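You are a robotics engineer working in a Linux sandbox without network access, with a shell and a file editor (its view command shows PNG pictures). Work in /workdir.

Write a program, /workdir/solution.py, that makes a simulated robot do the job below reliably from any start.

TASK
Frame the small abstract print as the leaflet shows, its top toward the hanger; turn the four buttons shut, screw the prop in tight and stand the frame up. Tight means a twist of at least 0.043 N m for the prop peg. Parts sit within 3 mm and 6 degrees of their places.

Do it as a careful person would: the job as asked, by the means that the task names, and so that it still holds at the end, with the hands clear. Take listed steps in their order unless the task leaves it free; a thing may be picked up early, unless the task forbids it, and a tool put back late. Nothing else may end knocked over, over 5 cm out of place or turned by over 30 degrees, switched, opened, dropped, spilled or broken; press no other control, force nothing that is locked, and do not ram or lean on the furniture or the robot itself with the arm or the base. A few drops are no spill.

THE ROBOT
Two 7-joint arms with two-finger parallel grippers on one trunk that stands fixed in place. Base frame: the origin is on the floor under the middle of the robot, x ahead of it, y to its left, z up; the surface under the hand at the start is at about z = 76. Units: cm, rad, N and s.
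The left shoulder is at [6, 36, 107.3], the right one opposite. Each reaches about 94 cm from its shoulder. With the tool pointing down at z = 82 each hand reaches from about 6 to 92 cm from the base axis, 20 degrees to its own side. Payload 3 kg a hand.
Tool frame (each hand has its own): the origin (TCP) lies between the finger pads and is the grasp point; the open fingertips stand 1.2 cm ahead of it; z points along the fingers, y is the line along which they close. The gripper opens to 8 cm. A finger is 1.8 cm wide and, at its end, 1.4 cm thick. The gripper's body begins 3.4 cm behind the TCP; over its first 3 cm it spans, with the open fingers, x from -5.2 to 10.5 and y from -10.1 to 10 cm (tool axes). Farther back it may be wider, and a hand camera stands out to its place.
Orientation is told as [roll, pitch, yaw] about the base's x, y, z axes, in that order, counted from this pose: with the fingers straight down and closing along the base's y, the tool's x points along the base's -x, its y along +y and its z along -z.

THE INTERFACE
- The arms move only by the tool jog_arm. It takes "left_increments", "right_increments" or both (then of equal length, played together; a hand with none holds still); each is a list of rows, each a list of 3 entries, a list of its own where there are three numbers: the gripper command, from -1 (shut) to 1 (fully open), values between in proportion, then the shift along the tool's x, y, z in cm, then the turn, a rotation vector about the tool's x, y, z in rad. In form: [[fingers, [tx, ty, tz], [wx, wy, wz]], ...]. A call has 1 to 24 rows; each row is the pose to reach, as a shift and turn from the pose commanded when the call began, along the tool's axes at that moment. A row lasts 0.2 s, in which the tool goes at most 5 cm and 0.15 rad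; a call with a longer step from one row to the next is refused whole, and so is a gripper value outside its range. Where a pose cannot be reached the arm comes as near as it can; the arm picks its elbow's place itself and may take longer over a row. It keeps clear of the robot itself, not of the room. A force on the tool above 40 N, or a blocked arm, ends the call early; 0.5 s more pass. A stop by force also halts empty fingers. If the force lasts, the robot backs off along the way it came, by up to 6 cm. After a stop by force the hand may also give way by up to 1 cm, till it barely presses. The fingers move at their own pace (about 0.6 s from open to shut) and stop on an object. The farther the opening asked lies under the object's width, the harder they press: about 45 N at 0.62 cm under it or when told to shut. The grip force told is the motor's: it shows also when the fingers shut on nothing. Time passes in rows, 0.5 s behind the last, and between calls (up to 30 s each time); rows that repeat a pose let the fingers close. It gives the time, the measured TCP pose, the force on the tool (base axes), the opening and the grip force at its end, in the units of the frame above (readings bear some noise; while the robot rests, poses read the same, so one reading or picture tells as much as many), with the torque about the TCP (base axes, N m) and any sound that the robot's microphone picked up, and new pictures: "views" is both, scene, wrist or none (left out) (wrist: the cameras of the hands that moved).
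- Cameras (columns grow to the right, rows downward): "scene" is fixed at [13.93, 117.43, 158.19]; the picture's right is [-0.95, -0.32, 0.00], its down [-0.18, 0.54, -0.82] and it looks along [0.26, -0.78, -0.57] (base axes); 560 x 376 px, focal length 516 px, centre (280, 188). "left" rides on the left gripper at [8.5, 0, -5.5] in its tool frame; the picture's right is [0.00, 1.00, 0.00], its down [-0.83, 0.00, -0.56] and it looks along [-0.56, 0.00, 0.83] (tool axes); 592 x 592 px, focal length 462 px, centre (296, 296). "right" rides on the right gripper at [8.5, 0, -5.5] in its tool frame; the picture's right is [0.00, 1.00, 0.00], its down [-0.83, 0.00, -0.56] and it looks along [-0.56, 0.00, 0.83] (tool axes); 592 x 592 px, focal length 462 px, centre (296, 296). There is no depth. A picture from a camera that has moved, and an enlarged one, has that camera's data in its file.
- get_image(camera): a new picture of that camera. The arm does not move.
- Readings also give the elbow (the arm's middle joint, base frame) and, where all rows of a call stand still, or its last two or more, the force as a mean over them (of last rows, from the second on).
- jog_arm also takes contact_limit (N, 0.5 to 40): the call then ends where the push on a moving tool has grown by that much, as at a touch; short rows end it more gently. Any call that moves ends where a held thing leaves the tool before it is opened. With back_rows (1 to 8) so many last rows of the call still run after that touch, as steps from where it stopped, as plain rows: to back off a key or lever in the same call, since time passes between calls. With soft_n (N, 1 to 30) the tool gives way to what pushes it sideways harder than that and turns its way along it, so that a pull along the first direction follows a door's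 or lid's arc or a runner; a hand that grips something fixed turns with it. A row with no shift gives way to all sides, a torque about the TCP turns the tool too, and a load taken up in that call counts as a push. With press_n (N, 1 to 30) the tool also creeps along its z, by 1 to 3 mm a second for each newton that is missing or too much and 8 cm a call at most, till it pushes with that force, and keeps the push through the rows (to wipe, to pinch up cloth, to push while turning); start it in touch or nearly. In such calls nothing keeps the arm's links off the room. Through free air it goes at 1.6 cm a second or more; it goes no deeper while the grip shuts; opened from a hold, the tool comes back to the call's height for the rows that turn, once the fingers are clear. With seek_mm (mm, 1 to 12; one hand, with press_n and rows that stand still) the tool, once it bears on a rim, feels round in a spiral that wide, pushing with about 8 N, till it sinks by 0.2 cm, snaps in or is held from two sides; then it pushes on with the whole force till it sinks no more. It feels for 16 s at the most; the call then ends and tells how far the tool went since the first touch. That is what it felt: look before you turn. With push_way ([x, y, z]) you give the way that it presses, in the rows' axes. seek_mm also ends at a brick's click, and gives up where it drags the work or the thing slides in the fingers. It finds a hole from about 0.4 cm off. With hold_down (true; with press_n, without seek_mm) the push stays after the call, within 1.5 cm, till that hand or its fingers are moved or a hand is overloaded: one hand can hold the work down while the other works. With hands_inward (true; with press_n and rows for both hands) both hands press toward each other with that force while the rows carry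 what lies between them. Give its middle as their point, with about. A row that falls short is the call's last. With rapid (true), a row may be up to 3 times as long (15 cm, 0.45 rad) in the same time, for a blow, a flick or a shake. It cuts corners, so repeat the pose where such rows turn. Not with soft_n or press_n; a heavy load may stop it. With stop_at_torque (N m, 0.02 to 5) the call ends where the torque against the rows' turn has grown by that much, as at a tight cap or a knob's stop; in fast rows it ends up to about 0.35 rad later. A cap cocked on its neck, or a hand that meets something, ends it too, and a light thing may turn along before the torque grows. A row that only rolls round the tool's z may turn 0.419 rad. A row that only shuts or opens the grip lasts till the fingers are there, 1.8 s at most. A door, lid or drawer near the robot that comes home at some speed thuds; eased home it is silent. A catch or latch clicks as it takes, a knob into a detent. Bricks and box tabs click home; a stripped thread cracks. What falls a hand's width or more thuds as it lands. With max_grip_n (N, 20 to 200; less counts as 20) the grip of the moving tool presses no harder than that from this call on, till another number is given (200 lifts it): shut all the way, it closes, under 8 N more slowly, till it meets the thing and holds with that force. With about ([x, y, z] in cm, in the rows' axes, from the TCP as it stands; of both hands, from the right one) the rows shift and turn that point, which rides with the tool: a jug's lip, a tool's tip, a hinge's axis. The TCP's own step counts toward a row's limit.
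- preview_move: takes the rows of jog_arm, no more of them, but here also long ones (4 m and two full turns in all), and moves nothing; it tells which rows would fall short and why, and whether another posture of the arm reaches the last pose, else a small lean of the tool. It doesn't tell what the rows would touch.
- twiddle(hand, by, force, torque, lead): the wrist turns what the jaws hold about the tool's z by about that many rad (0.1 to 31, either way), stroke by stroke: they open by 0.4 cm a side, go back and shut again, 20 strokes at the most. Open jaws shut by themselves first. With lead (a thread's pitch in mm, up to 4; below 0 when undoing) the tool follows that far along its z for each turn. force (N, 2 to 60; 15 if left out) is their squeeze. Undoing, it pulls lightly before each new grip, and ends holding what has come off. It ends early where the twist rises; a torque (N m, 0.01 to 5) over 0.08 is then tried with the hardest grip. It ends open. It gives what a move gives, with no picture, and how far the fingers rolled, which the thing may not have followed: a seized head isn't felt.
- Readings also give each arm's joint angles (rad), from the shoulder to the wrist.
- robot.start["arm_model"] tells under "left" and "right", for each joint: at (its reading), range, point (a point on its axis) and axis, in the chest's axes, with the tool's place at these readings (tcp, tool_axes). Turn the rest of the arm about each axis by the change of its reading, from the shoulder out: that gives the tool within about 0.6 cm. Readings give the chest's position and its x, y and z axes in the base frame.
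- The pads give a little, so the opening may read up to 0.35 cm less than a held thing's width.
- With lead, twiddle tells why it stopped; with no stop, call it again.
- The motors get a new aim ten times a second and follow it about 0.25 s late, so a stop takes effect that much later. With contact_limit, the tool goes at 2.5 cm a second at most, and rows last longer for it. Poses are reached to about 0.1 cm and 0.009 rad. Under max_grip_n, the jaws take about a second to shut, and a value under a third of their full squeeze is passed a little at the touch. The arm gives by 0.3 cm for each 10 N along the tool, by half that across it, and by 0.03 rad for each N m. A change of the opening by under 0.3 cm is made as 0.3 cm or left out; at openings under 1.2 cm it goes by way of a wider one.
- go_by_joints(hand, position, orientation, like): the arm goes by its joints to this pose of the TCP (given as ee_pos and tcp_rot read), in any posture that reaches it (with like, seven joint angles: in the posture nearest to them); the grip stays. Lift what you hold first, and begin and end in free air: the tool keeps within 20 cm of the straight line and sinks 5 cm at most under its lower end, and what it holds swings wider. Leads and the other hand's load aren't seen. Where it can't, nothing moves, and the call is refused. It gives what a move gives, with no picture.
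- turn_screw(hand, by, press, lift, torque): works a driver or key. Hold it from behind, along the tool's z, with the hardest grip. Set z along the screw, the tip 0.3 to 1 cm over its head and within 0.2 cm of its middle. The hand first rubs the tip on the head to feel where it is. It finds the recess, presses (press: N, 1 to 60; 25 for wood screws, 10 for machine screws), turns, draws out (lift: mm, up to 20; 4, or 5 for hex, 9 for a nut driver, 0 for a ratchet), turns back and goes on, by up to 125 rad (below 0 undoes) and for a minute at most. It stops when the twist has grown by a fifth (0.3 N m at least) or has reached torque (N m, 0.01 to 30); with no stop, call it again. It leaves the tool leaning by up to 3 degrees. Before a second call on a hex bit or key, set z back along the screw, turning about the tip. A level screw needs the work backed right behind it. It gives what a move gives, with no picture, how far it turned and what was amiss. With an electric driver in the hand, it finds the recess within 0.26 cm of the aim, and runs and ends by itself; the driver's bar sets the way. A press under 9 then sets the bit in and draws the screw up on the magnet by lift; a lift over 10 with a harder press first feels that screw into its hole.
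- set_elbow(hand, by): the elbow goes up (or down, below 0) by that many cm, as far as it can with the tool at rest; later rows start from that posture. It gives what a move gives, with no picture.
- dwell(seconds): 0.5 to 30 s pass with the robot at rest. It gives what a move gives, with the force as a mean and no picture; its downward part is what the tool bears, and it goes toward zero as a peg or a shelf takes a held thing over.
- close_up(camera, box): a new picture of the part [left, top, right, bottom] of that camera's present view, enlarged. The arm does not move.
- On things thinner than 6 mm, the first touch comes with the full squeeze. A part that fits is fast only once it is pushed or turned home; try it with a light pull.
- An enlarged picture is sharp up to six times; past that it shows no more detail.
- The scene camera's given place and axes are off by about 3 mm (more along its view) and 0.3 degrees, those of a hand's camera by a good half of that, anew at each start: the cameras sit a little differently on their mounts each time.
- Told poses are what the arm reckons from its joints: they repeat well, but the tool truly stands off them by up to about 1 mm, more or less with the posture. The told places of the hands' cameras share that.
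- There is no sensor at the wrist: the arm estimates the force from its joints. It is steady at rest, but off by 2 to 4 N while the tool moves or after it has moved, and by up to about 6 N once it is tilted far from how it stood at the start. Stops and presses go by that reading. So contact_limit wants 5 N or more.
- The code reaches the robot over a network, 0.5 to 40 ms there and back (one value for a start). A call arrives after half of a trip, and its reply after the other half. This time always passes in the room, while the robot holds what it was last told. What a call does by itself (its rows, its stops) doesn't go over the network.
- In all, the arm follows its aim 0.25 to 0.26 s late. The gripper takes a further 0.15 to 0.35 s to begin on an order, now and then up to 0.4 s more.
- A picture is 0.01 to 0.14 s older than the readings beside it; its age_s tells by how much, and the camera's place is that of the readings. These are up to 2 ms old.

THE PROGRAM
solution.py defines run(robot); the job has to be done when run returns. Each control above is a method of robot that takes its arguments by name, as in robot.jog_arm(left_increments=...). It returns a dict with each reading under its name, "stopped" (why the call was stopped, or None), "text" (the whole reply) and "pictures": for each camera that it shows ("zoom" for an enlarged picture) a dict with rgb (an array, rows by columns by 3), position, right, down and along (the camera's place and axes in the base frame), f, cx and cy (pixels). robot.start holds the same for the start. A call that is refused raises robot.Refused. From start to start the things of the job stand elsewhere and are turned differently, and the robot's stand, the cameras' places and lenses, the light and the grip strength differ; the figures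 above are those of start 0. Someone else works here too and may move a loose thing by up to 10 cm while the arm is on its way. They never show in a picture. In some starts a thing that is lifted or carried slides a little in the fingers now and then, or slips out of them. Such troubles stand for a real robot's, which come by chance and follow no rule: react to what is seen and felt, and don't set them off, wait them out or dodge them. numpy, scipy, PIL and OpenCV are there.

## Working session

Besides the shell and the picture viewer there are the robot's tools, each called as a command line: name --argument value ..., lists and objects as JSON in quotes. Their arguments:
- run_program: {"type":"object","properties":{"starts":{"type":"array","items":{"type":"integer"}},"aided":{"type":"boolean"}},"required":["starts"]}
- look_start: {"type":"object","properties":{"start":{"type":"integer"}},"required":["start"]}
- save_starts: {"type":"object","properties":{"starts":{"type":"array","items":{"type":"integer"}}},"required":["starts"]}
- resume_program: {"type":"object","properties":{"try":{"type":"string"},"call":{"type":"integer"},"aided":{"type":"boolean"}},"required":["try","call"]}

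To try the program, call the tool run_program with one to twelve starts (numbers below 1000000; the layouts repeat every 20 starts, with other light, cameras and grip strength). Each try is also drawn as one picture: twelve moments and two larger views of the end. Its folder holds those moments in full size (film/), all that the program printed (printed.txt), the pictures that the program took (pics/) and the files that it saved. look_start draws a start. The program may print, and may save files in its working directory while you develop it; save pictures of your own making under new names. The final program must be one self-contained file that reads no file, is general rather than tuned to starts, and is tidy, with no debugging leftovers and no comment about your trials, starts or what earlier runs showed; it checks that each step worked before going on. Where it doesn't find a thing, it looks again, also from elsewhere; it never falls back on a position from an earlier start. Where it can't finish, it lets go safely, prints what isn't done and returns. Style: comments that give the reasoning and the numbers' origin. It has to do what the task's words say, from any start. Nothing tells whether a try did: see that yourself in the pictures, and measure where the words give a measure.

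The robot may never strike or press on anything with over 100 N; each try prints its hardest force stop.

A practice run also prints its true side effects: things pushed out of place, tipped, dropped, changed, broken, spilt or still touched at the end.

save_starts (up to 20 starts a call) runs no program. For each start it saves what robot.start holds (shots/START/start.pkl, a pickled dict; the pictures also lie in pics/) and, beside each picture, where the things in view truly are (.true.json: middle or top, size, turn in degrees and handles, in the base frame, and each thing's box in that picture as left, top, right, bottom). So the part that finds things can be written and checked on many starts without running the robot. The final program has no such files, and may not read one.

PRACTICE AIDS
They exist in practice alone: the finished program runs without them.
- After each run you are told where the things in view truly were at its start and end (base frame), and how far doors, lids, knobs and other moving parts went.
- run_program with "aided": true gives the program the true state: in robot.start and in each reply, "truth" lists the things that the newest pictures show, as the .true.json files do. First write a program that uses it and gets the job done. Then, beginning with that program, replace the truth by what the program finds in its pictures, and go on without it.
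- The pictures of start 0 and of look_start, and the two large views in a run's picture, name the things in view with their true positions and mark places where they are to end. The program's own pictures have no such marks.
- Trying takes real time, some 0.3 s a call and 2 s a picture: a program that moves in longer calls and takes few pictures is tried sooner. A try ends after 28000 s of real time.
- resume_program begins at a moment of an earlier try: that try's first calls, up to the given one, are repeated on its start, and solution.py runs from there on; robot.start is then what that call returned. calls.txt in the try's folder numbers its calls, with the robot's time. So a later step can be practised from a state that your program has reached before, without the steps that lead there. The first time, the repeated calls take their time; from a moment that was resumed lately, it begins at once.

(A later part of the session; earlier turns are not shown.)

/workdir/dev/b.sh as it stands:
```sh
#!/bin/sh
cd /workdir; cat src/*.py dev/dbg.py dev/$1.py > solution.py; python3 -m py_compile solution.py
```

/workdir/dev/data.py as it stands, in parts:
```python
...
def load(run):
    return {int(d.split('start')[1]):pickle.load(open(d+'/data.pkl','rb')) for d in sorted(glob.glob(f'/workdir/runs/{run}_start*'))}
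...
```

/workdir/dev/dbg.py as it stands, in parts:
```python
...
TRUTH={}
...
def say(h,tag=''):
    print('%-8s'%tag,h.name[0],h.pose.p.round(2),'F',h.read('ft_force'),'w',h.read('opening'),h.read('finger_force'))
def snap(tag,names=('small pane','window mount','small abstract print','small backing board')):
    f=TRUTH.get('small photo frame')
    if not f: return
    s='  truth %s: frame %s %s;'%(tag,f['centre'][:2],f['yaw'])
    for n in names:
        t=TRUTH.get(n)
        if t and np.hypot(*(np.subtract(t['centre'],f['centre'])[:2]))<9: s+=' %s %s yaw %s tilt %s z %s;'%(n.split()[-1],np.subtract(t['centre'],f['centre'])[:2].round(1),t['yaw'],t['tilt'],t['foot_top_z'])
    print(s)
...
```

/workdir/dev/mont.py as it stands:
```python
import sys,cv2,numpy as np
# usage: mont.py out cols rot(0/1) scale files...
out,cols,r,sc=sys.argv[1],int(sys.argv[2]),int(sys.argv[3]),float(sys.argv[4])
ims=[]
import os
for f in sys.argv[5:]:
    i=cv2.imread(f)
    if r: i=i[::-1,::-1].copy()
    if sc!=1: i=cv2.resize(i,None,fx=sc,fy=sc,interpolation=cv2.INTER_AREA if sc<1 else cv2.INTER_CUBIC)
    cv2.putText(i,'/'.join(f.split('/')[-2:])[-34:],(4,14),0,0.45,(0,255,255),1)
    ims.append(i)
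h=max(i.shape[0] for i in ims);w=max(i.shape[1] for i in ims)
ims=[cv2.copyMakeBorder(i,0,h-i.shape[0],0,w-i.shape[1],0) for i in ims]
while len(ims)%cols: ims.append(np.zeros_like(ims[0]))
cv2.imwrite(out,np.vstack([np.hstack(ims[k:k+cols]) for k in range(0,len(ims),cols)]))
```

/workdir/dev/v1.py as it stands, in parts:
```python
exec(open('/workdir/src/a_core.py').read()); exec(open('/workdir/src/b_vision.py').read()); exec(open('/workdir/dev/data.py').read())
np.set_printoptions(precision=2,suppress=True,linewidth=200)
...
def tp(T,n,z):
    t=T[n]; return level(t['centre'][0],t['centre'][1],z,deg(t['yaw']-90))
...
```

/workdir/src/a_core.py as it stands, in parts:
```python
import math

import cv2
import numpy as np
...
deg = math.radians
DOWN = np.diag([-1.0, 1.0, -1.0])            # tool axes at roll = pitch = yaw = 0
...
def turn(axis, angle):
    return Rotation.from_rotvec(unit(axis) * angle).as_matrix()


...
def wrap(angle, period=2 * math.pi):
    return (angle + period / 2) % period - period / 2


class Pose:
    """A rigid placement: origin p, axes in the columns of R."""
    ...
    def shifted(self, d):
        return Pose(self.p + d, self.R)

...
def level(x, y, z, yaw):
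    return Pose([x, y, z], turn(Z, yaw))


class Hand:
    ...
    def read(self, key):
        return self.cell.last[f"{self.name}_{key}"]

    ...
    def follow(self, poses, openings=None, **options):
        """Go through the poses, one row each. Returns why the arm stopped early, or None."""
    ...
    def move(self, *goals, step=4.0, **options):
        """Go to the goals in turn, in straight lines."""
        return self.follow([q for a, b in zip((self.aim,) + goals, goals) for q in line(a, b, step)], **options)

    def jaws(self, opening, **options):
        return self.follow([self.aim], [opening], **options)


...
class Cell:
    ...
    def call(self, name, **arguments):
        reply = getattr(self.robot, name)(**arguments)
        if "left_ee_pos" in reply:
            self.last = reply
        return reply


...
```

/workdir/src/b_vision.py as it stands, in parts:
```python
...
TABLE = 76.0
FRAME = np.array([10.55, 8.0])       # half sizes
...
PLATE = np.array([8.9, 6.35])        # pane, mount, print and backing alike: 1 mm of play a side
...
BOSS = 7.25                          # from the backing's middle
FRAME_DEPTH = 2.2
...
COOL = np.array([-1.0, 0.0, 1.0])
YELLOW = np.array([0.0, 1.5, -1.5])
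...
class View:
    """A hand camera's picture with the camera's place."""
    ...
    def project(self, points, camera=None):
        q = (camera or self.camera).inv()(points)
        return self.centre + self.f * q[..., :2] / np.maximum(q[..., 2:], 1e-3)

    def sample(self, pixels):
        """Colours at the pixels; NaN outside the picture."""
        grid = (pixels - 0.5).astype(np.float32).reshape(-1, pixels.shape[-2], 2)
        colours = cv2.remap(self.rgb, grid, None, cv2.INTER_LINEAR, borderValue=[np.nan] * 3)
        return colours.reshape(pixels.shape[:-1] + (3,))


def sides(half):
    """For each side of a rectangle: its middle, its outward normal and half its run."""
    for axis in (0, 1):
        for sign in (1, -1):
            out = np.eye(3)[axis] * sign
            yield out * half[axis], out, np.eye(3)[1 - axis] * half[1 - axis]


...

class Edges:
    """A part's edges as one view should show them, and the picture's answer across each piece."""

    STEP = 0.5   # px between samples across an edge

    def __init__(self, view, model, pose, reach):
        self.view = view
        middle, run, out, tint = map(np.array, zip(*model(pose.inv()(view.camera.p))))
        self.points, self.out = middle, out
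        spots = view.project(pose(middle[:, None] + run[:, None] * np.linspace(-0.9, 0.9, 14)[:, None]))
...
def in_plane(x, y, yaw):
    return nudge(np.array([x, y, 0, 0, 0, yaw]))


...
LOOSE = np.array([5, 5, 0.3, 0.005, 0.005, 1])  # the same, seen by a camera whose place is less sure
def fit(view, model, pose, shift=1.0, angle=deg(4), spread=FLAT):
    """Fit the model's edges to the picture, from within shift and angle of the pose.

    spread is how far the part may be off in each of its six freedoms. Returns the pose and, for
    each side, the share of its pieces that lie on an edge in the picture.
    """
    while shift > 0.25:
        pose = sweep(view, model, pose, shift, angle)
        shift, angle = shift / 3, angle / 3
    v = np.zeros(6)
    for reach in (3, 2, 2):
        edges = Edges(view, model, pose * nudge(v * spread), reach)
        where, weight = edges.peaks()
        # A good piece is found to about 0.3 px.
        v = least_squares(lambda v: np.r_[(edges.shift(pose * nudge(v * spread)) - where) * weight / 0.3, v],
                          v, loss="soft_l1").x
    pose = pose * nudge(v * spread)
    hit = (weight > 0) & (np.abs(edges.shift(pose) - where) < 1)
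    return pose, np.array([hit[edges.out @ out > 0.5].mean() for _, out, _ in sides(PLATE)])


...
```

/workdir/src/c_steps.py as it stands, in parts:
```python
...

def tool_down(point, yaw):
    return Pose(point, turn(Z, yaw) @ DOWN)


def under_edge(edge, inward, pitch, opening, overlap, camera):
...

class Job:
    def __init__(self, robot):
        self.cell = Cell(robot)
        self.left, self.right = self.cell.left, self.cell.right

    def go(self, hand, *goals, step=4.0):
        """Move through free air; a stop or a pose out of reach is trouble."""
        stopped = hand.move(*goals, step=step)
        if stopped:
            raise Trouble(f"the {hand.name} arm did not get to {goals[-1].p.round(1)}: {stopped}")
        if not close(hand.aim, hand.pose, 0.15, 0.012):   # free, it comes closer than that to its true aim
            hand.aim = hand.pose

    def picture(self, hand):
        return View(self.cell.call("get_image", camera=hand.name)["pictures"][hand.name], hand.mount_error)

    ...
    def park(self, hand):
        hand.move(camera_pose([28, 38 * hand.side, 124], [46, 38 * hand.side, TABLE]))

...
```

resume_program --try "024_start5" --call 192 --aided true

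```text
start 5: the program ran to its end; ended at 449 s after 9 calls; force stops 0; side effects: none; picture: runs/025_start5/film.png
truly, at the start (base frame, cm): small photo frame middle [53.0, 20.0, 77.1], turned 90.0 degrees; small pane middle [46.0, 53.1, 78.7], turned -92.0 degrees; window mount middle [45.5, 37.1, 78.7], turned -92.0 degrees; small abstract print middle [46.3, 2.5, 78.7], turned -88.0 degrees; small backing board middle [47.0, -13.5, 79.2], turned 92.0 degrees; prop peg middle [59.3, -5.1, 80.7], turned -87.0 degrees; upper right turn button middle [46.5, 27.2, 78.6], turned to 0.0 degrees (shut 0.0, open 180.0); print board middle [49.1, -5.4, 77.6], turned -88.0 degrees; lower right turn button middle [57.0, 27.2, 78.6], turned to 0.0 degrees (shut 0.0, open 180.0); upper left turn button middle [48.5, 12.8, 78.6], turned to 0.0 degrees (shut 0.0, open 180.0); pane board middle [45.8, 45.1, 77.3], turned -92.0 degrees; lower left turn button middle [59.0, 12.8, 78.6], turned to 0.0 degrees (shut 0.0, open 180.0); checked cloth middle [69.9, -18.2, 76.6], its own corners [[76.4, -22.8, 76.5], [78.1, -25.6, 76.3], [78.7, -25.0, 76.1], [70.2, -17.1, 77.0]], 26% lying open; spray bottle trigger middle [62.4, 63.6, 98.5], turned to -0.0 degrees (shut 0.0, open 20.0); left table drawer middle [54.7, 34.0, 67.1], slid to 0.0 (shut 0.0, open 34.0); spray bottle middle [63.0, 60.0, 89.5], turned -80.0 degrees
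truly, at the end (base frame, cm): small photo frame middle [47.5, 18.8, 77.1], turned 95.0 degrees; window mount middle [47.4, 18.8, 77.4], turned -85.0 degrees; small abstract print middle [47.5, 18.9, 77.7], turned -86.0 degrees; small backing board middle [47.5, 18.8, 78.5], turned 95.0 degrees; prop peg middle [54.7, 19.5, 82.7], turned -78.0 degrees; lower left turn button middle [53.0, 13.1, 78.6], turned to 87.4 degrees (shut 0.0, open 180.0); lower right turn button middle [51.8, 25.4, 78.6], turned to 82.1 degrees (shut 0.0, open 180.0); pane board middle [45.8, 45.1, 77.3], turned -92.0 degrees; upper left turn button middle [42.6, 12.2, 78.6], turned to 88.3 degrees (shut 0.0, open 180.0); left table drawer middle [54.7, 34.0, 67.1], slid to 0.0 (shut 0.0, open 34.0); print board middle [49.1, -5.5, 77.6], turned -88.0 degrees; spray bottle middle [63.0, 60.0, 89.5], turned -80.0 degrees; framing leaflet middle [85.0, 26.8, 88.4], turned -90.0 degrees; tumbler middle [78.0, 51.0, 80.6], turned -90.0 degrees; spray bottle trigger middle [62.4, 63.6, 98.5], turned to -0.0 degrees (shut 0.0, open 20.0); sand abstract print middle [80.7, -3.3, 76.0], its own corners [[66.5, 8.1, 76.0], [65.2, -12.9, 76.0], [94.9, -14.6, 76.0], [96.1, 6.3, 76.0]], 100% lying open
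truly, parts that move: upper right turn button turns from 0 (shut) to 180 (open) degrees: 0 at the start, 0 to 89.2 on the way, 89.2 at the end; lower right turn button turns from 0 (shut) to 180 (open) degrees: 0 at the start, 0 to 82.1 on the way, 82.1 at the end; upper left turn button turns from 0 (shut) to 180 (open) degrees: 0 at the start, 0 to 88.3 on the way, 88.3 at the end; lower left turn button turns from 0 (shut) to 180 (open) degrees: 0 at the start, 0 to 87.4 on the way, 87.4 at the end; spray bottle trigger turns from 0 (shut) to 20 (open) degrees: -0 at the start, -0 to -0 on the way, -0 at the end; left table drawer slides from 0 (shut) to 340 (open) mm: 0 at the start, 0 to 0 on the way, 0 at the end; right table drawer slides from 0 (shut) to 340 (open) mm: 0 at the start, 0 to 0 on the way, 0 at the end
start    r [54.71 19.46 87.92] F [0.9, 0.9, 1.2] w 1.16 33.1
near     r [54.72 19.49 86.74] F [-0.1, 1.1, 2.4] w 1.16 32.8
["right joints allow a turn about the tool's z of: [1.571, -4.887]", 'the right tool went since the first touch: [0.0, 0.05, -0.15]']
seek     r [54.72 19.56 86.29] F [0.5, 0.9, 8.4] w 1.12 32.9
['fingers rolled: 16.93', 'strokes: 6']
tw       r [54.65 19.5  86.17] F [-1.1, 1.6, 0.7] w 1.92 0.0
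[-0.21, -0.06, -0.04] [0.002, 0.011, -1.223]
  truth tw: frame [47.5, 18.8] 95.0; peg [7.1 0.7] yaw 24.0 tilt 0 z [78.7, 86.9];
STOP twiddle the twist at the wrist rose to the torque asked for
['fingers rolled: 7.522', 'strokes: 5', 'stopped: the twist at the wrist rose to the torque asked for']
tw       r [54.68 19.5  86.04] F [1.3, 0.8, 1.2] w 1.92 0.0
[-0.18, 0.16, 0.01] [-0.004, -0.012, 1.157]
  truth tw: frame [47.5, 18.8] 95.0; peg [7.2 0.7] yaw -78.0 tilt 0 z [78.5, 86.8];
```

```bash
cd /workdir && ls runs/025_start5/pics | tail -12; tail -10 runs/025_start5/calls.txt; python3 dev/mont.py dev/m.png 3 0 0.7 $(ls runs/025_start5/pics/*zoom.png | tail -3)
```

```text
230_zoom.json
230_zoom.png
234_zoom.json
234_zoom.png
237_zoom.json
237_zoom.png
238_left.json
238_left.png
241_zoom.json
241_zoom.png
242_left.json
242_left.png
192 314.2 s close_up
193 315.5 s jog_arm
194 332.9 s jog_arm
195 332.9 s close_up
196 401.1 s twiddle
197 401.2 s close_up
198 401.2 s get_image
199 449.3 s twiddle
200 449.4 s close_up
201 449.4 s get_image
```

View /workdir/dev/m.png

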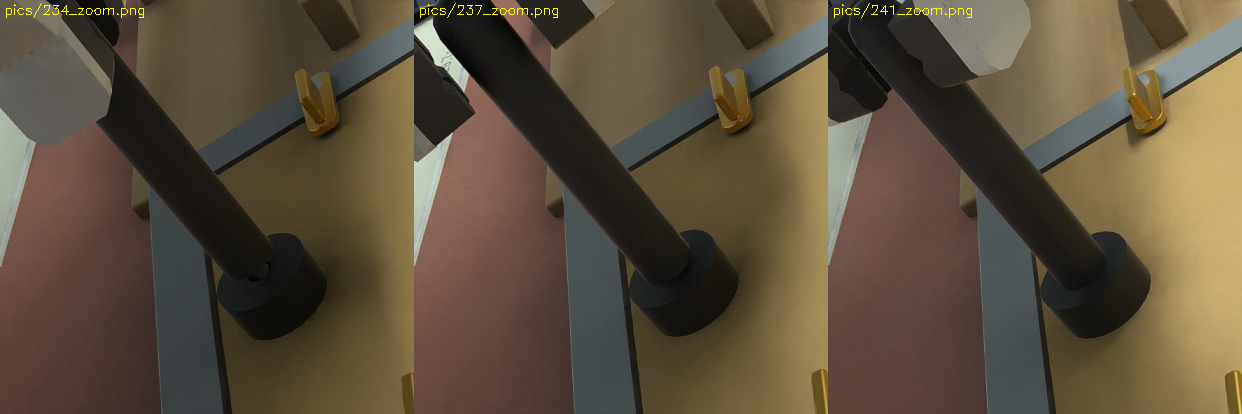

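```bash
cd /workdir && python3 - <<'E'
s=open('src/c_steps.py').read()
s+='''
    def stand_up(self, foot_x):
        left, right = self.left, self.right
        foot = level(*self.frame([FRAME[0], 0, 0])[:2], TABLE, self.frame.yaw)
        on_peg = Pose([BOSS, 0, PEG_TOP - 1.5], turn(Y, -deg(40)) @ DOWN)
        grip = self.frame * on_peg
        left.asked = 4
        self.go(left, grip.shifted(-grip.R[:, 2] * 4 + Z * 8), grip.shifted(-grip.R[:, 2] * 4))
        self.go(left, grip, step=1)
        left.jaws(0, max_grip_n=200)
        say(left, 'peg'); print(left.read('joint angles'))
        left.follow([raised(foot, a) * on_peg for a in np.linspace(0, HANDOVER, 21)[1:]])
        say(left, 'tilted'); print(left.read('torque'), left.read('joint angles'))
        on_rail = Pose([2 - FRAME[0], 0.6 - FRAME[1], -FRAME_DEPTH / 2], turn(Z, -deg(20)) @ np.array([-X, Z, Y]).T)
        grip = raised(foot, HANDOVER) * on_rail
        back = -grip.R[:, 2]
        right.asked = 8
        self.go(right, grip.shifted(back * 12 + Z * 8), grip.shifted(back * 8))
        self.picture(right); snap('tilted'); print(TRUTH.get('small photo frame'), right.read('joint angles'))
        self.go(right, grip, step=1)
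        say(right, 'at rail')
        right.jaws(0, max_grip_n=200)
        say(right, 'rail'); say(left, 'peg')
        left.jaws(4)
        say(right, 'alone')
        self.go(left, left.aim.shifted(Z * 18))
        self.park(left)
        shift = X * min(foot_x - foot.p[0], 0)
        right.follow([raised(foot.shifted(shift * s + Z * 0.3), HANDOVER + (STANDING - HANDOVER) * s) * on_rail for s in np.linspace(0, 1, 21)])
        say(right, 'upright'); print(right.read('joint angles'))
        self.picture(right); print(TRUTH.get('small photo frame'))
        right.move(right.aim.shifted(-Z * 0.3), step=0.1)
        say(right, 'down')
        right.follow([right.aim] * 3, [2.6, 3.2, 8])
        self.go(right, right.aim.shifted(-right.aim.R[:, 2] * 8), step=1.5)
        self.picture(right); print(TRUTH.get('small photo frame'), TRUTH.get('prop peg'))
'''
s=s.replace('''

class Job:''','''

def raised(foot, angle):
    """The frame tilted up by angle, with its bottom on the table at foot."""
    return foot * Pose(Z * FRAME_DEPTH / 2 * abs(math.cos(angle)), turn(Y, angle)) * Pose([-FRAME[0], 0, FRAME_DEPTH / 2])


class Job:''',1)
s=s.replace("\n\n\ndef tool_down","\nPEG_TOP = 8.6\nHANDOVER = deg(50)\nSTANDING = deg(108)\n\n\ndef tool_down",1)
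open('src/c_steps.py','w').write(s)
s=open('src/a_core.py').read()
s=s.replace('''    def jaws(self''','''    def swing(self, goal, like):
        """Go to the goal by the joints, in the posture nearest to `like`."""
        self.cell.call("go_by_joints", hand=self.name, position=goal.p.tolist(), like=list(like),
                       orientation=Rotation.from_matrix(goal.R @ DOWN).as_euler("xyz").tolist())
        self.aim = goal

    def jaws(self''',1)
open('src/a_core.py','w').write(s)
E
cat > dev/d8.py <<'E'
def txt(o):
    print([l for l in o['text'].split('\n') if not l.startswith(('left_','right_','chest','clock','picture'))])
def run(robot):
    j=Job(robot); L,R=j.left,j.right
    j.frame=level(47.5,18.8,78.2,deg(4.7))
    o=j.cell.call('twiddle',hand='right',by=3,force=20,torque=0.065,lead=1.0); txt(o); R.aim=R.pose; R.asked=3
    j.go(R,R.aim.shifted(Z*10)); j.park(R); j.park(L)
    for h in (L,R):
        print(h.read('joint angles'))
        try: h.swing(h.aim,[0,-0.5,0,2.2,0,0.3,0]); txt(j.cell.last)
        except Exception as e: print('REF',e)
        print(h.read('joint angles'))
    j.stand_up(58)
E
dev/b.sh d8
```

```text
(no output)
```

resume_program --try "025_start5" --call 201 --aided true

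```text
start 5: the program ran to its end; ended at 509 s after 23 calls; force stops 0; side effects: none; picture: runs/026_start5/film.png
truly, at the start (base frame, cm): small photo frame middle [53.0, 20.0, 77.1], turned 90.0 degrees; small pane middle [46.0, 53.1, 78.7], turned -92.0 degrees; window mount middle [45.5, 37.1, 78.7], turned -92.0 degrees; small abstract print middle [46.3, 2.5, 78.7], turned -88.0 degrees; small backing board middle [47.0, -13.5, 79.2], turned 92.0 degrees; prop peg middle [59.3, -5.1, 80.7], turned -87.0 degrees; upper right turn button middle [46.5, 27.2, 78.6], turned to 0.0 degrees (shut 0.0, open 180.0); print board middle [49.1, -5.4, 77.6], turned -88.0 degrees; lower right turn button middle [57.0, 27.2, 78.6], turned to 0.0 degrees (shut 0.0, open 180.0); upper left turn button middle [48.5, 12.8, 78.6], turned to 0.0 degrees (shut 0.0, open 180.0); pane board middle [45.8, 45.1, 77.3], turned -92.0 degrees; lower left turn button middle [59.0, 12.8, 78.6], turned to 0.0 degrees (shut 0.0, open 180.0); checked cloth middle [69.9, -18.2, 76.6], its own corners [[76.4, -22.8, 76.5], [78.1, -25.6, 76.3], [78.7, -25.0, 76.1], [70.2, -17.1, 77.0]], 26% lying open; spray bottle trigger middle [62.4, 63.6, 98.5], turned to -0.0 degrees (shut 0.0, open 20.0); left table drawer middle [54.7, 34.0, 67.1], slid to 0.0 (shut 0.0, open 34.0); spray bottle middle [63.0, 60.0, 89.5], turned -80.0 degrees
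truly, at the end (base frame, cm): small photo frame middle [61.3, 19.6, 86.3], turned 95.0 degrees; small pane middle [61.2, 19.6, 86.2], turned -85.0 degrees; window mount middle [61.5, 19.7, 86.1], turned -85.0 degrees; small abstract print middle [61.8, 19.7, 86.0], turned -85.0 degrees; small backing board middle [62.6, 19.7, 86.0], turned 95.0 degrees; prop peg middle [64.2, 19.8, 77.7], turned -86.0 degrees; upper left turn button middle [64.9, 13.7, 91.0], turned to 88.3 degrees (shut 0.0, open 180.0); lower left turn button middle [61.5, 13.4, 81.1], turned to 87.3 degrees (shut 0.0, open 180.0); upper right turn button middle [63.9, 26.1, 91.1], turned to 89.2 degrees (shut 0.0, open 180.0); lower right turn button middle [60.6, 25.8, 81.3], turned to 82.1 degrees (shut 0.0, open 180.0); sand abstract print middle [80.7, -3.3, 76.0], its own corners [[66.5, 8.1, 76.0], [65.2, -12.9, 76.0], [94.9, -14.6, 76.0], [96.1, 6.3, 76.0]], 100% lying open; kitten print middle [80.9, -3.1, 76.1], its own corners [[66.6, 8.1, 76.1], [65.5, -12.9, 76.1], [95.1, -14.4, 76.1], [96.2, 6.6, 76.1]], 100% lying open; rust abstract print middle [81.1, -3.0, 76.1], its own corners [[66.7, 8.1, 76.1], [65.7, -12.9, 76.1], [95.4, -14.2, 76.1], [96.4, 6.8, 76.1]], 100% lying open; print board middle [49.1, -5.5, 77.6], turned -88.0 degrees; framing leaflet middle [85.0, 26.8, 88.4], turned -90.0 degrees; checked cloth middle [69.9, -18.2, 76.6], its own corners [[76.4, -22.8, 76.5], [78.1, -25.6, 76.3], [78.7, -25.0, 76.1], [70.2, -17.1, 77.0]], 26% lying open
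truly, parts that move: upper right turn button turns from 0 (shut) to 180 (open) degrees: 0 at the start, 0 to 89.2 on the way, 89.2 at the end; lower right turn button turns from 0 (shut) to 180 (open) degrees: 0 at the start, 0 to 82.1 on the way, 82.1 at the end; upper left turn button turns from 0 (shut) to 180 (open) degrees: 0 at the start, 0 to 88.3 on the way, 88.3 at the end; lower left turn button turns from 0 (shut) to 180 (open) degrees: 0 at the start, 0 to 87.4 on the way, 87.3 at the end; spray bottle trigger turns from 0 (shut) to 20 (open) degrees: -0 at the start, -0 to -0 on the way, -0 at the end; left table drawer slides from 0 (shut) to 340 (open) mm: 0 at the start, 0 to 0 on the way, 0 at the end; right table drawer slides from 0 (shut) to 340 (open) mm: 0 at the start, 0 to 0 on the way, 0 at the end
STOP twiddle the twist at the wrist rose to the torque asked for
['fingers rolled: 0.035', 'strokes: 2', 'stopped: the twist at the wrist rose to the torque asked for']
[2.133, 0.941, -2.498, 2.4, 0.377, 1.77, -0.604]
[]
[-0.141, -0.696, 0.063, 2.428, 0.016, 1.646, -0.101]
[0.113, -0.707, -0.127, 2.429, -0.075, 1.651, 0.028]
[]
[-0.141, -0.698, 0.059, 2.428, 0.016, 1.646, -0.101]
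peg      l [54.72 19.43 85.29] F [-1.1, -0.7, 0.2] w 1.2 33.1
[-1.724, -0.658, 2.124, 2.635, -0.208, -0.452, 0.967]
tilted   l [62.25 19.96 84.95] F [1.0, 0.1, 10.9] w 1.2 32.4
[0.08, -0.2, 0.02] [-2.477, -0.545, 2.717, 1.941, 0.36, 0.895, 0.103]
  truth tilted: frame [51.4, 19.1] 95.0; board [1. 0.] yaw 95.0 tilt 44 z [78.4, 91.6];
{'name': 'small photo frame', 'centre': [51.4, 19.1, 84.1], 'size': [16.0, 21.1, 2.3], 'yaw': 95.0, 'tilt': 43, 'foot_top_z': [76.0, 92.1]} [0.276, 0.218, 0.325, 2.436, 2.119, 0.949, -0.333]
at rail  r [46.35 11.3  91.32] F [0.2, 3.0, -0.5] w 8.0 0.1
rail     r [46.21 11.28 91.28] F [-3.6, 1.6, -0.1] w 2.22 32.6
peg      l [62.32 20.07 84.68] F [5.9, 1.7, 4.2] w 1.2 33.2
alone    r [46.35 11.34 91.36] F [-1.6, 4.2, 1.6] w 2.2 32.6
upright  r [64.52 12.68 94.92] F [0.3, 5.3, 2.7] w 2.19 32.8
[0.312, 0.77, 0.25, 1.511, 1.349, 1.026, 1.304]
{'name': 'small photo frame', 'centre': [61.2, 19.6, 86.3], 'size': [16.0, 21.1, 2.3], 'yaw': 95.0, 'tilt': 108, 'foot_top_z': [76.0, 96.7]}
down     r [64.54 12.68 94.91] F [1.1, 4.3, 7.8] w 2.19 32.7
{'name': 'small photo frame', 'centre': [61.3, 19.6, 86.3], 'size': [16.0, 21.1, 2.3], 'yaw': 95.0, 'tilt': 109, 'foot_top_z': [76.0, 96.7]} {'name': 'prop peg', 'centre': [64.2, 19.8, 77.7], 'size': [1.2, 1.2, 8.3], 'yaw': -86.0, 'tilt': 109, 'foot_top_z': [75.8, 79.7]}
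```

View /workdir/runs/026_start5/film.png

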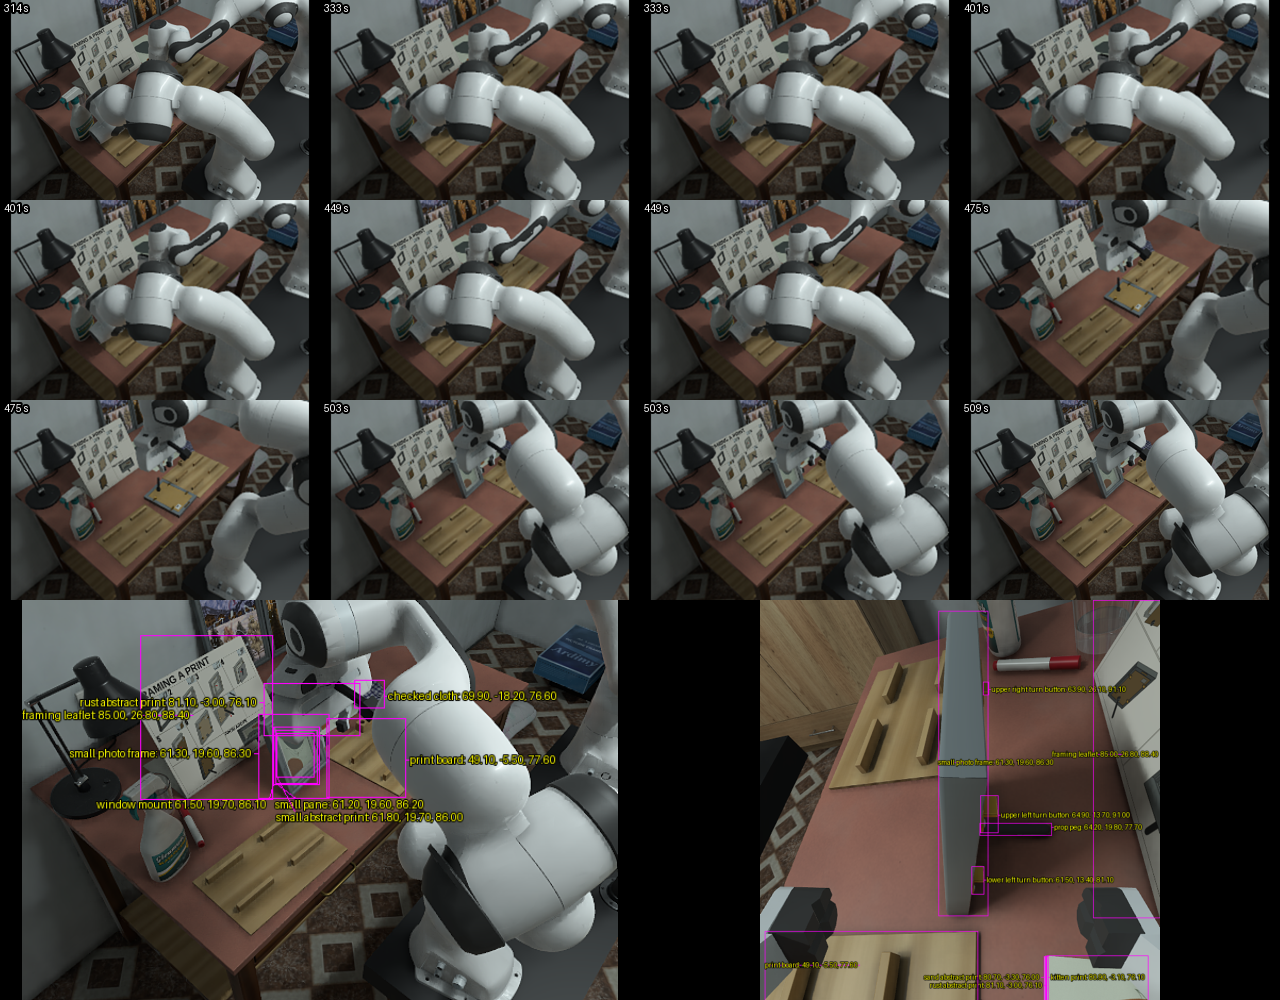

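```bash
cd /workdir && cat dev/data.py dev/v1.py; tail -24 runs/026_start5/calls.txt | tr '\n' ';'; cat > dev/t2.py <<'E'
import pickle,cv2,numpy as np
ims=[]
for k in (9,14,17):
    d=pickle.load(open(f'runs/011_start{k}/data.pkl','rb'))
    for n in ('sl','sr'):
        p=d[n]; p=p if 'rgb' in p else p[0]
        ims.append(cv2.resize(p['rgb'][::-1,::-1,::-1],None,fx=.75,fy=.75,interpolation=cv2.INTER_AREA))
cv2.imwrite('dev/m.png',np.vstack([np.hstack(ims[i:i+2]) for i in (0,2,4)]))
E
python3 dev/t2.py
```

```text
import pickle,glob,numpy as np,cv2
def load(run):
    return {int(d.split('start')[1]):pickle.load(open(d+'/data.pkl','rb')) for d in sorted(glob.glob(f'/workdir/runs/{run}_start*'))}
def mont(ims,cols,out,sc=1):
    ims=[cv2.resize(i,None,fx=sc,fy=sc,interpolation=cv2.INTER_AREA if sc<1 else cv2.INTER_CUBIC) if sc!=1 else i for i in ims]
    h=max(i.shape[0] for i in ims);w=max(i.shape[1] for i in ims)
    ims=[cv2.copyMakeBorder(i,0,h-i.shape[0],0,w-i.shape[1],0) for i in ims]
    while len(ims)%cols: ims.append(np.zeros_like(ims[0]))
    cv2.imwrite(out,np.vstack([np.hstack(ims[k:k+cols]) for k in range(0,len(ims),cols)])[...,::-1])
exec(open('/workdir/src/a_core.py').read()); exec(open('/workdir/src/b_vision.py').read()); exec(open('/workdir/dev/data.py').read())
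np.set_printoptions(precision=2,suppress=True,linewidth=200)
I=Pose([0,0,0])
def tp(T,n,z):
    t=T[n]; return level(t['centre'][0],t['centre'][1],z,deg(t['yaw']-90))
def draw(view,model,pose,sc=2,crop=True):
    im=cv2.resize(view.rgb.clip(0,255).astype(np.uint8),None,fx=sc,fy=sc,interpolation=cv2.INTER_CUBIC)
    e=Edges(view,model,pose,2); w,wt=e.peaks()
    for p,n,a,b in zip(e.pixels,e.normal,w,wt):
        cv2.circle(im,tuple(np.rint((p*sc-.5)*8).astype(int).tolist()),12,(0,255,0) if b>0 and abs(a)<1 else (255,0,0),-1,cv2.LINE_AA,3)
    if crop:
        lo=np.maximum(e.pixels.min(0)*sc-30,0).astype(int); hi=(e.pixels.max(0)*sc+30).astype(int); im=im[lo[1]:hi[1],lo[0]:hi[0]]
    return im
201 449.4 s get_image;202 461.2 s twiddle;203 462.4 s jog_arm;204 466.3 s jog_arm;205 469.6 s jog_arm;206 475.0 s go_by_joints;207 476.2 s go_by_joints;208 479.1 s jog_arm;209 480.6 s jog_arm;210 481.7 s jog_arm;211 486.2 s jog_arm;212 489.8 s jog_arm;213 489.8 s get_image;214 491.9 s jog_arm;215 493.4 s jog_arm;216 494.6 s jog_arm;217 496.1 s jog_arm;218 498.4 s jog_arm;219 503.2 s jog_arm;220 503.3 s get_image;221 504.4 s jog_arm;222 507.4 s jog_arm;223 509.1 s jog_arm;224 509.1 s get_image;
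```

View /workdir/dev/m.png

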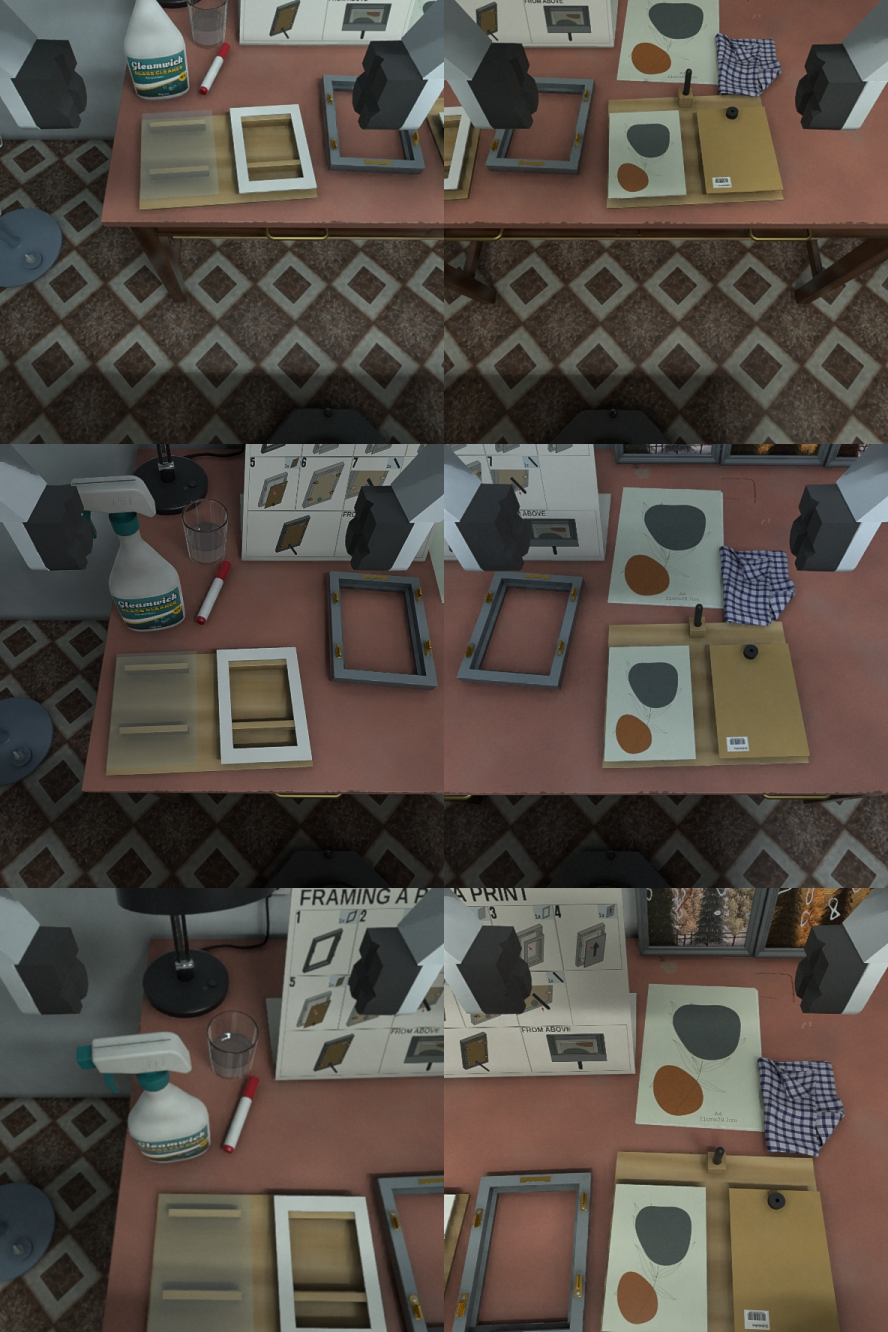

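```bash
cd /workdir && cp -r src dev/src_ctx3 && python3 - <<'E'
s=open('src/b_vision.py').read()
s=s.replace('''    return pose, np.array([hit[edges.out @ out > 0.5].mean() for _, out, _ in sides(PLATE)])
''','''    groups = [edges.out @ out > 0.7 for _, out, _ in sides(PLATE)]
    return pose, np.array([hit[group].mean() for group in groups if group.any()])


def search(view, part, around, reach):
    """The part's rough pose within reach of `around`: where each half of each side differs from what lies outside it."""
    cell, margin = 0.25, 56
    n = round(reach / cell)
    ticks = np.arange(-n - margin, n + margin + 1) * cell
    grid = np.stack(np.meshgrid(ticks, ticks, [0], indexing="ij"), -1)[:, :, 0]
    best = (-np.inf, around)
    for yaw in np.arange(-part.turn, part.turn + 0.01, deg(3)):
        pose = around * in_plane(0, 0, yaw)
        colours = view.sample(view.project(pose(grid)))
        shade = np.nan_to_num(colours @ part.tint / (colours.sum(2) + 30)).astype(np.float32)
        steps = []
        for middle, out, run in sides(part.half):
            mean = cv2.blur(shade, np.rint(np.abs(out * 0.75 + run * 0.8) / cell).astype(int)[1::-1].tolist())
            for at in (middle - run / 2, middle + run / 2):
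                (a, b, _), (c, d, _) = (np.rint((at + out * w) / cell).astype(int) + margin for w in (-0.6, part.flank + 0.6))
                steps.append(mean[a:a + 2 * n + 1, b:b + 2 * n + 1] - mean[c:c + 2 * n + 1, d:d + 2 * n + 1])
        score = np.sqrt(np.maximum(steps, 0)).mean(0) + np.sqrt(np.maximum(np.min(steps, 0), 0))
        i, j = np.unravel_index(np.argmax(score), score.shape)
        if score[i, j] > best[0]:
            best = score[i, j], pose * in_plane((i - n) * cell, (j - n) * cell, 0)
    return best[1]
''')
s=s.replace('''class Edges:
''','''# flank: how far a side face may seem to stick out; turn: how far round the search goes.
Part = namedtuple("Part", "name edges half tint flank turn")
THE_FRAME = Part("frame", frame_edges, FRAME, COOL, 1.2, deg(90))
THE_PANE = Part("pane", pane_edges, PLATE, COOL, 0, deg(30))
THE_MOUNT = Part("window mount", mount_edges, PLATE, COOL, 0, deg(30))
THE_PRINT = Part("print", board_edges, PLATE, COOL, 0, deg(30))
THE_BACKING = Part("backing", board_edges, PLATE, YELLOW, 0, deg(30))


class Edges:
''',1)
open('src/b_vision.py','w').write(s)
s=open('src/a_core.py').read()
s=s.replace("import math\n","import math\nfrom collections import namedtuple\n",1)
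open('src/a_core.py','w').write(s)
E
cat > dev/t3.py <<'E'
exec(open('/workdir/dev/v1.py').read())
import time
D=load('011')
for k,d in D.items():
    T=d['truth']
    for key,part,name,z,reach in (('sl',THE_MOUNT,'window mount',78.9,12),('sl',THE_PANE,'small pane',78.9,10),('sr',THE_PRINT,'small abstract print',78.9,20),('sr',THE_BACKING,'small backing board',78.9,10),('frameL',THE_FRAME,'small photo frame',78.2,26),('sr',THE_FRAME,'small photo frame',78.2,26),('pane',THE_PANE,'small pane',78.9,10),('backing',THE_BACKING,'small backing board',78.9,10)):
        v=View(d[key],I); t=tp(T,name,z); g=level(t.p[0]+5,t.p[1]-4,z,0)
        t0=time.time(); p=search(v,part,g,reach); t1=time.time()-t0
        f,h=fit(v,part.edges,p,spread=LOOSE)
        print(k,key,part.name,(p.p-t.p)[:2],round(math.degrees(wrap(p.yaw-t.yaw,math.pi)),1),'|',(f.p-t.p),round(math.degrees(wrap(f.yaw-t.yaw,math.pi)),1),h,'%.2fs'%t1)
E
python3 dev/t3.py
```

```text
13 sl window mount [0.25 0.  ] 1.0 | [ 0.07 -0.07  0.04] 0.1 [1.  0.4 1.  1. ] 0.08s
13 sl pane [13.22 -1.4 ] -11.0 | [12.97 -1.26  0.12] -15.5 [0.   0.   0.12 0.5 ] 0.06s
13 sr print [ 21.41 -15.62] -3.0 | [ 21.32 -16.09  -0.38] -2.0 [0.33 0.67 0.88 0.5 ] 0.11s
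13 sr backing [0.25 0.  ] 0.0 | [ 0.94  0.05 -0.17] -0.3 [1.   0.33 1.   1.  ] 0.05s
13 frameL frame [-0.15 -0.03] 0.0 | [ 0.08 -0.07 -0.01] 0.2 [1. 1. 1. 1.] 0.43s
13 sr frame [ 19.28 -34.74] -90.0 | [ 19.64 -35.54  -0.11] -90.0 [0.29 0.14 0.22 0.2 ] 0.43s
13 pane pane [ 0.25 -0.25] 1.0 | [-0.19 -0.17 -0.03] 0.1 [0.   0.83 1.   1.  ] 0.05s
13 backing backing [0. 0.] 0.0 | [ 0.09 -0.07  0.15] -0.2 [1.   1.   1.   0.88] 0.06s
14 sl window mount [0.28 0.01] 0.0 | [ 0.49  0.05 -0.13] -0.4 [1. 1. 1. 1.] 0.06s
14 sl pane [0.28 0.01] 0.0 | [ 0.44  0.03 -0.14] -0.3 [1. 1. 1. 1.] 0.05s
14 sr print [0.27 0.26] 2.0 | [0.17 0.26 0.14] 0.5 [1. 1. 1. 1.] 0.11s
14 sr backing [0.   0.25] -1.0 | [ 0.3   0.2  -0.25] 0.5 [1. 1. 1. 1.] 0.05s
14 frameL frame [0.39 0.  ] -1.0 | [ 0.35  0.03 -0.33] -0.2 [1. 1. 1. 1.] 0.44s
14 sr frame [-0.63 -0.14] -1.0 | [0.14 0.25 0.09] 0.0 [0.88 1.   0.9  1.  ] 0.43s
14 pane pane [ 0.03 -0.  ] 0.0 | [ 0.29  0.04 -0.37] -0.4 [1. 1. 1. 1.] 0.06s
14 backing backing [0.28 0.01] 2.0 | [0.15 0.22 0.06] 0.6 [1.   1.   1.   0.88] 0.06s
17 sl window mount [1.   0.25] 1.0 | [ 0.07  0.18 -0.04] 0.2 [1.   0.4  0.93 0.93] 0.06s
17 sl pane [11.73 -4.16] 31.0 | [11.17 -3.59  0.05] 31.4 [0.5  0.   0.12 0.12] 0.05s
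17 sr print [ 21.82 -22.16] -1.0 | [ 22.31 -22.5   -1.21] 0.1 [0.67 0.67 0.88 0.62] 0.10s
17 sr backing [0.25 0.  ] 2.0 | [ 0.68 -0.21 -0.18] 0.1 [1.  0.5 1.  1. ] 0.05s
17 frameL frame [0.28 0.01] 0.0 | [ 0.06  0.16 -0.03] -0.4 [1. 1. 1. 1.] 0.42s
17 sr frame [ 23.18 -33.72] 72.0 | [ 23.42 -33.99   0.54] 71.1 [0.29 0.07 0.39 0.2 ] 0.41s
17 pane pane [0.   0.25] 1.0 | [-0.05  0.16 -0.05] 0.2 [1. 1. 1. 1.] 0.05s
17 backing backing [0. 0.] 2.0 | [-0.05 -0.05  0.09] 0.3 [1.   1.   1.   0.75] 0.05s
19 sl window mount [-0.35  0.08] -1.0 | [-0.22  0.04  0.  ] 0.2 [1. 1. 1. 1.] 0.06s
19 sl pane [-0.35  0.08] -1.0 | [-0.16  0.08  0.07] 0.1 [1.   1.   0.62 1.  ] 0.05s
19 sr print [-0.25  0.  ] 0.0 | [-0.11  0.03  0.43] 0.3 [1. 1. 1. 1.] 0.11s
19 sr backing [0. 0.] 0.0 | [-0.14 -0.04  0.27] 0.3 [1. 1. 1. 1.] 0.05s
19 frameL frame [-0.19 -0.02] 0.0 | [-0.13  0.02 -0.2 ] -0.2 [1. 1. 1. 1.] 0.43s
19 sr frame [-0.42 -0.3 ] 0.0 | [-0.09 -0.04  0.4 ] -0.2 [1.  1.  0.9 1. ] 0.41s
19 pane pane [-0.1   0.06] -1.0 | [-0.11  0.08 -0.16] 0.2 [1. 1. 1. 1.] 0.05s
19 backing backing [0. 0.] 0.0 | [ 0.02 -0.09  0.48] 0.5 [1.  1.  1.  0.5] 0.06s
5 sl window mount [0. 0.] 2.0 | [0.15 0.02 0.03] -0.1 [1. 1. 1. 1.] 0.06s
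5 sl pane [-0.05  0.02] -1.0 | [ 0.26  0.07 -0.1 ] -0.1 [1. 1. 1. 1.] 0.05s
5 sr print [0.02 0.25] 1.0 | [-0.08  0.1   0.31] 0.3 [1. 1. 1. 1.] 0.11s
5 sr backing [-0.23  0.23] 1.0 | [-0.1   0.1   0.13] 0.3 [1. 1. 1. 1.] 0.05s
5 frameL frame [-0. -0.] 0.0 | [ 0.16 -0.03 -0.15] -0.1 [1. 1. 1. 1.] 0.44s
5 sr frame [  3.12 -13.75] 30.0 | [  3.06 -13.72   0.05] 26.7 [0.12 0.29 0.2  0.17] 0.42s
5 pane pane [0.2  0.01] -1.0 | [ 0.21 -0.01 -0.11] -0.1 [1. 1. 1. 1.] 0.06s
5 backing backing [ 0.03 -0.  ] 1.0 | [-0.16  0.01  0.33] 0.3 [1. 1. 1. 1.] 0.05s
9 sl window mount [-0.22  0.23] 1.0 | [-0.21  0.09  0.25] -0.5 [1. 1. 1. 1.] 0.05s
9 sl pane [0.02 0.25] -2.0 | [-0.04  0.13  0.14] -0.4 [1. 1. 1. 1.] 0.05s
9 sr print [-0.23  0.23] 0.0 | [-0.13  0.12  0.  ] 0.2 [1. 1. 1. 1.] 0.10s
9 sr backing [-0.47 -0.03] 0.0 | [ 0.05 -0.01 -0.4 ] 0.1 [0.83 1.   1.   1.  ] 0.05s
9 frameL frame [-0.5 -0. ] 3.0 | [-0.23  0.02  0.08] -0.1 [1. 1. 1. 1.] 0.43s
9 sr frame [ -6.93 -14.84] 75.0 | [ -6.45 -15.67   0.24] 75.8 [0.12 0.36 0.22 0.1 ] 0.44s
9 pane pane [-0.22  0.23] 1.0 | [-0.09  0.18  0.03] -0.5 [1. 1. 1. 1.] 0.05s
9 backing backing [-0.22 -0.02] 0.0 | [-0.07 -0.   -0.05] 0.1 [0.83 1.   1.   1.  ] 0.05s<string>:124: RuntimeWarning: Mean of empty slice.
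numpy/_core/_methods.py:136: RuntimeWarning: invalid value encountered in divide
  ret = um.true_divide(
```

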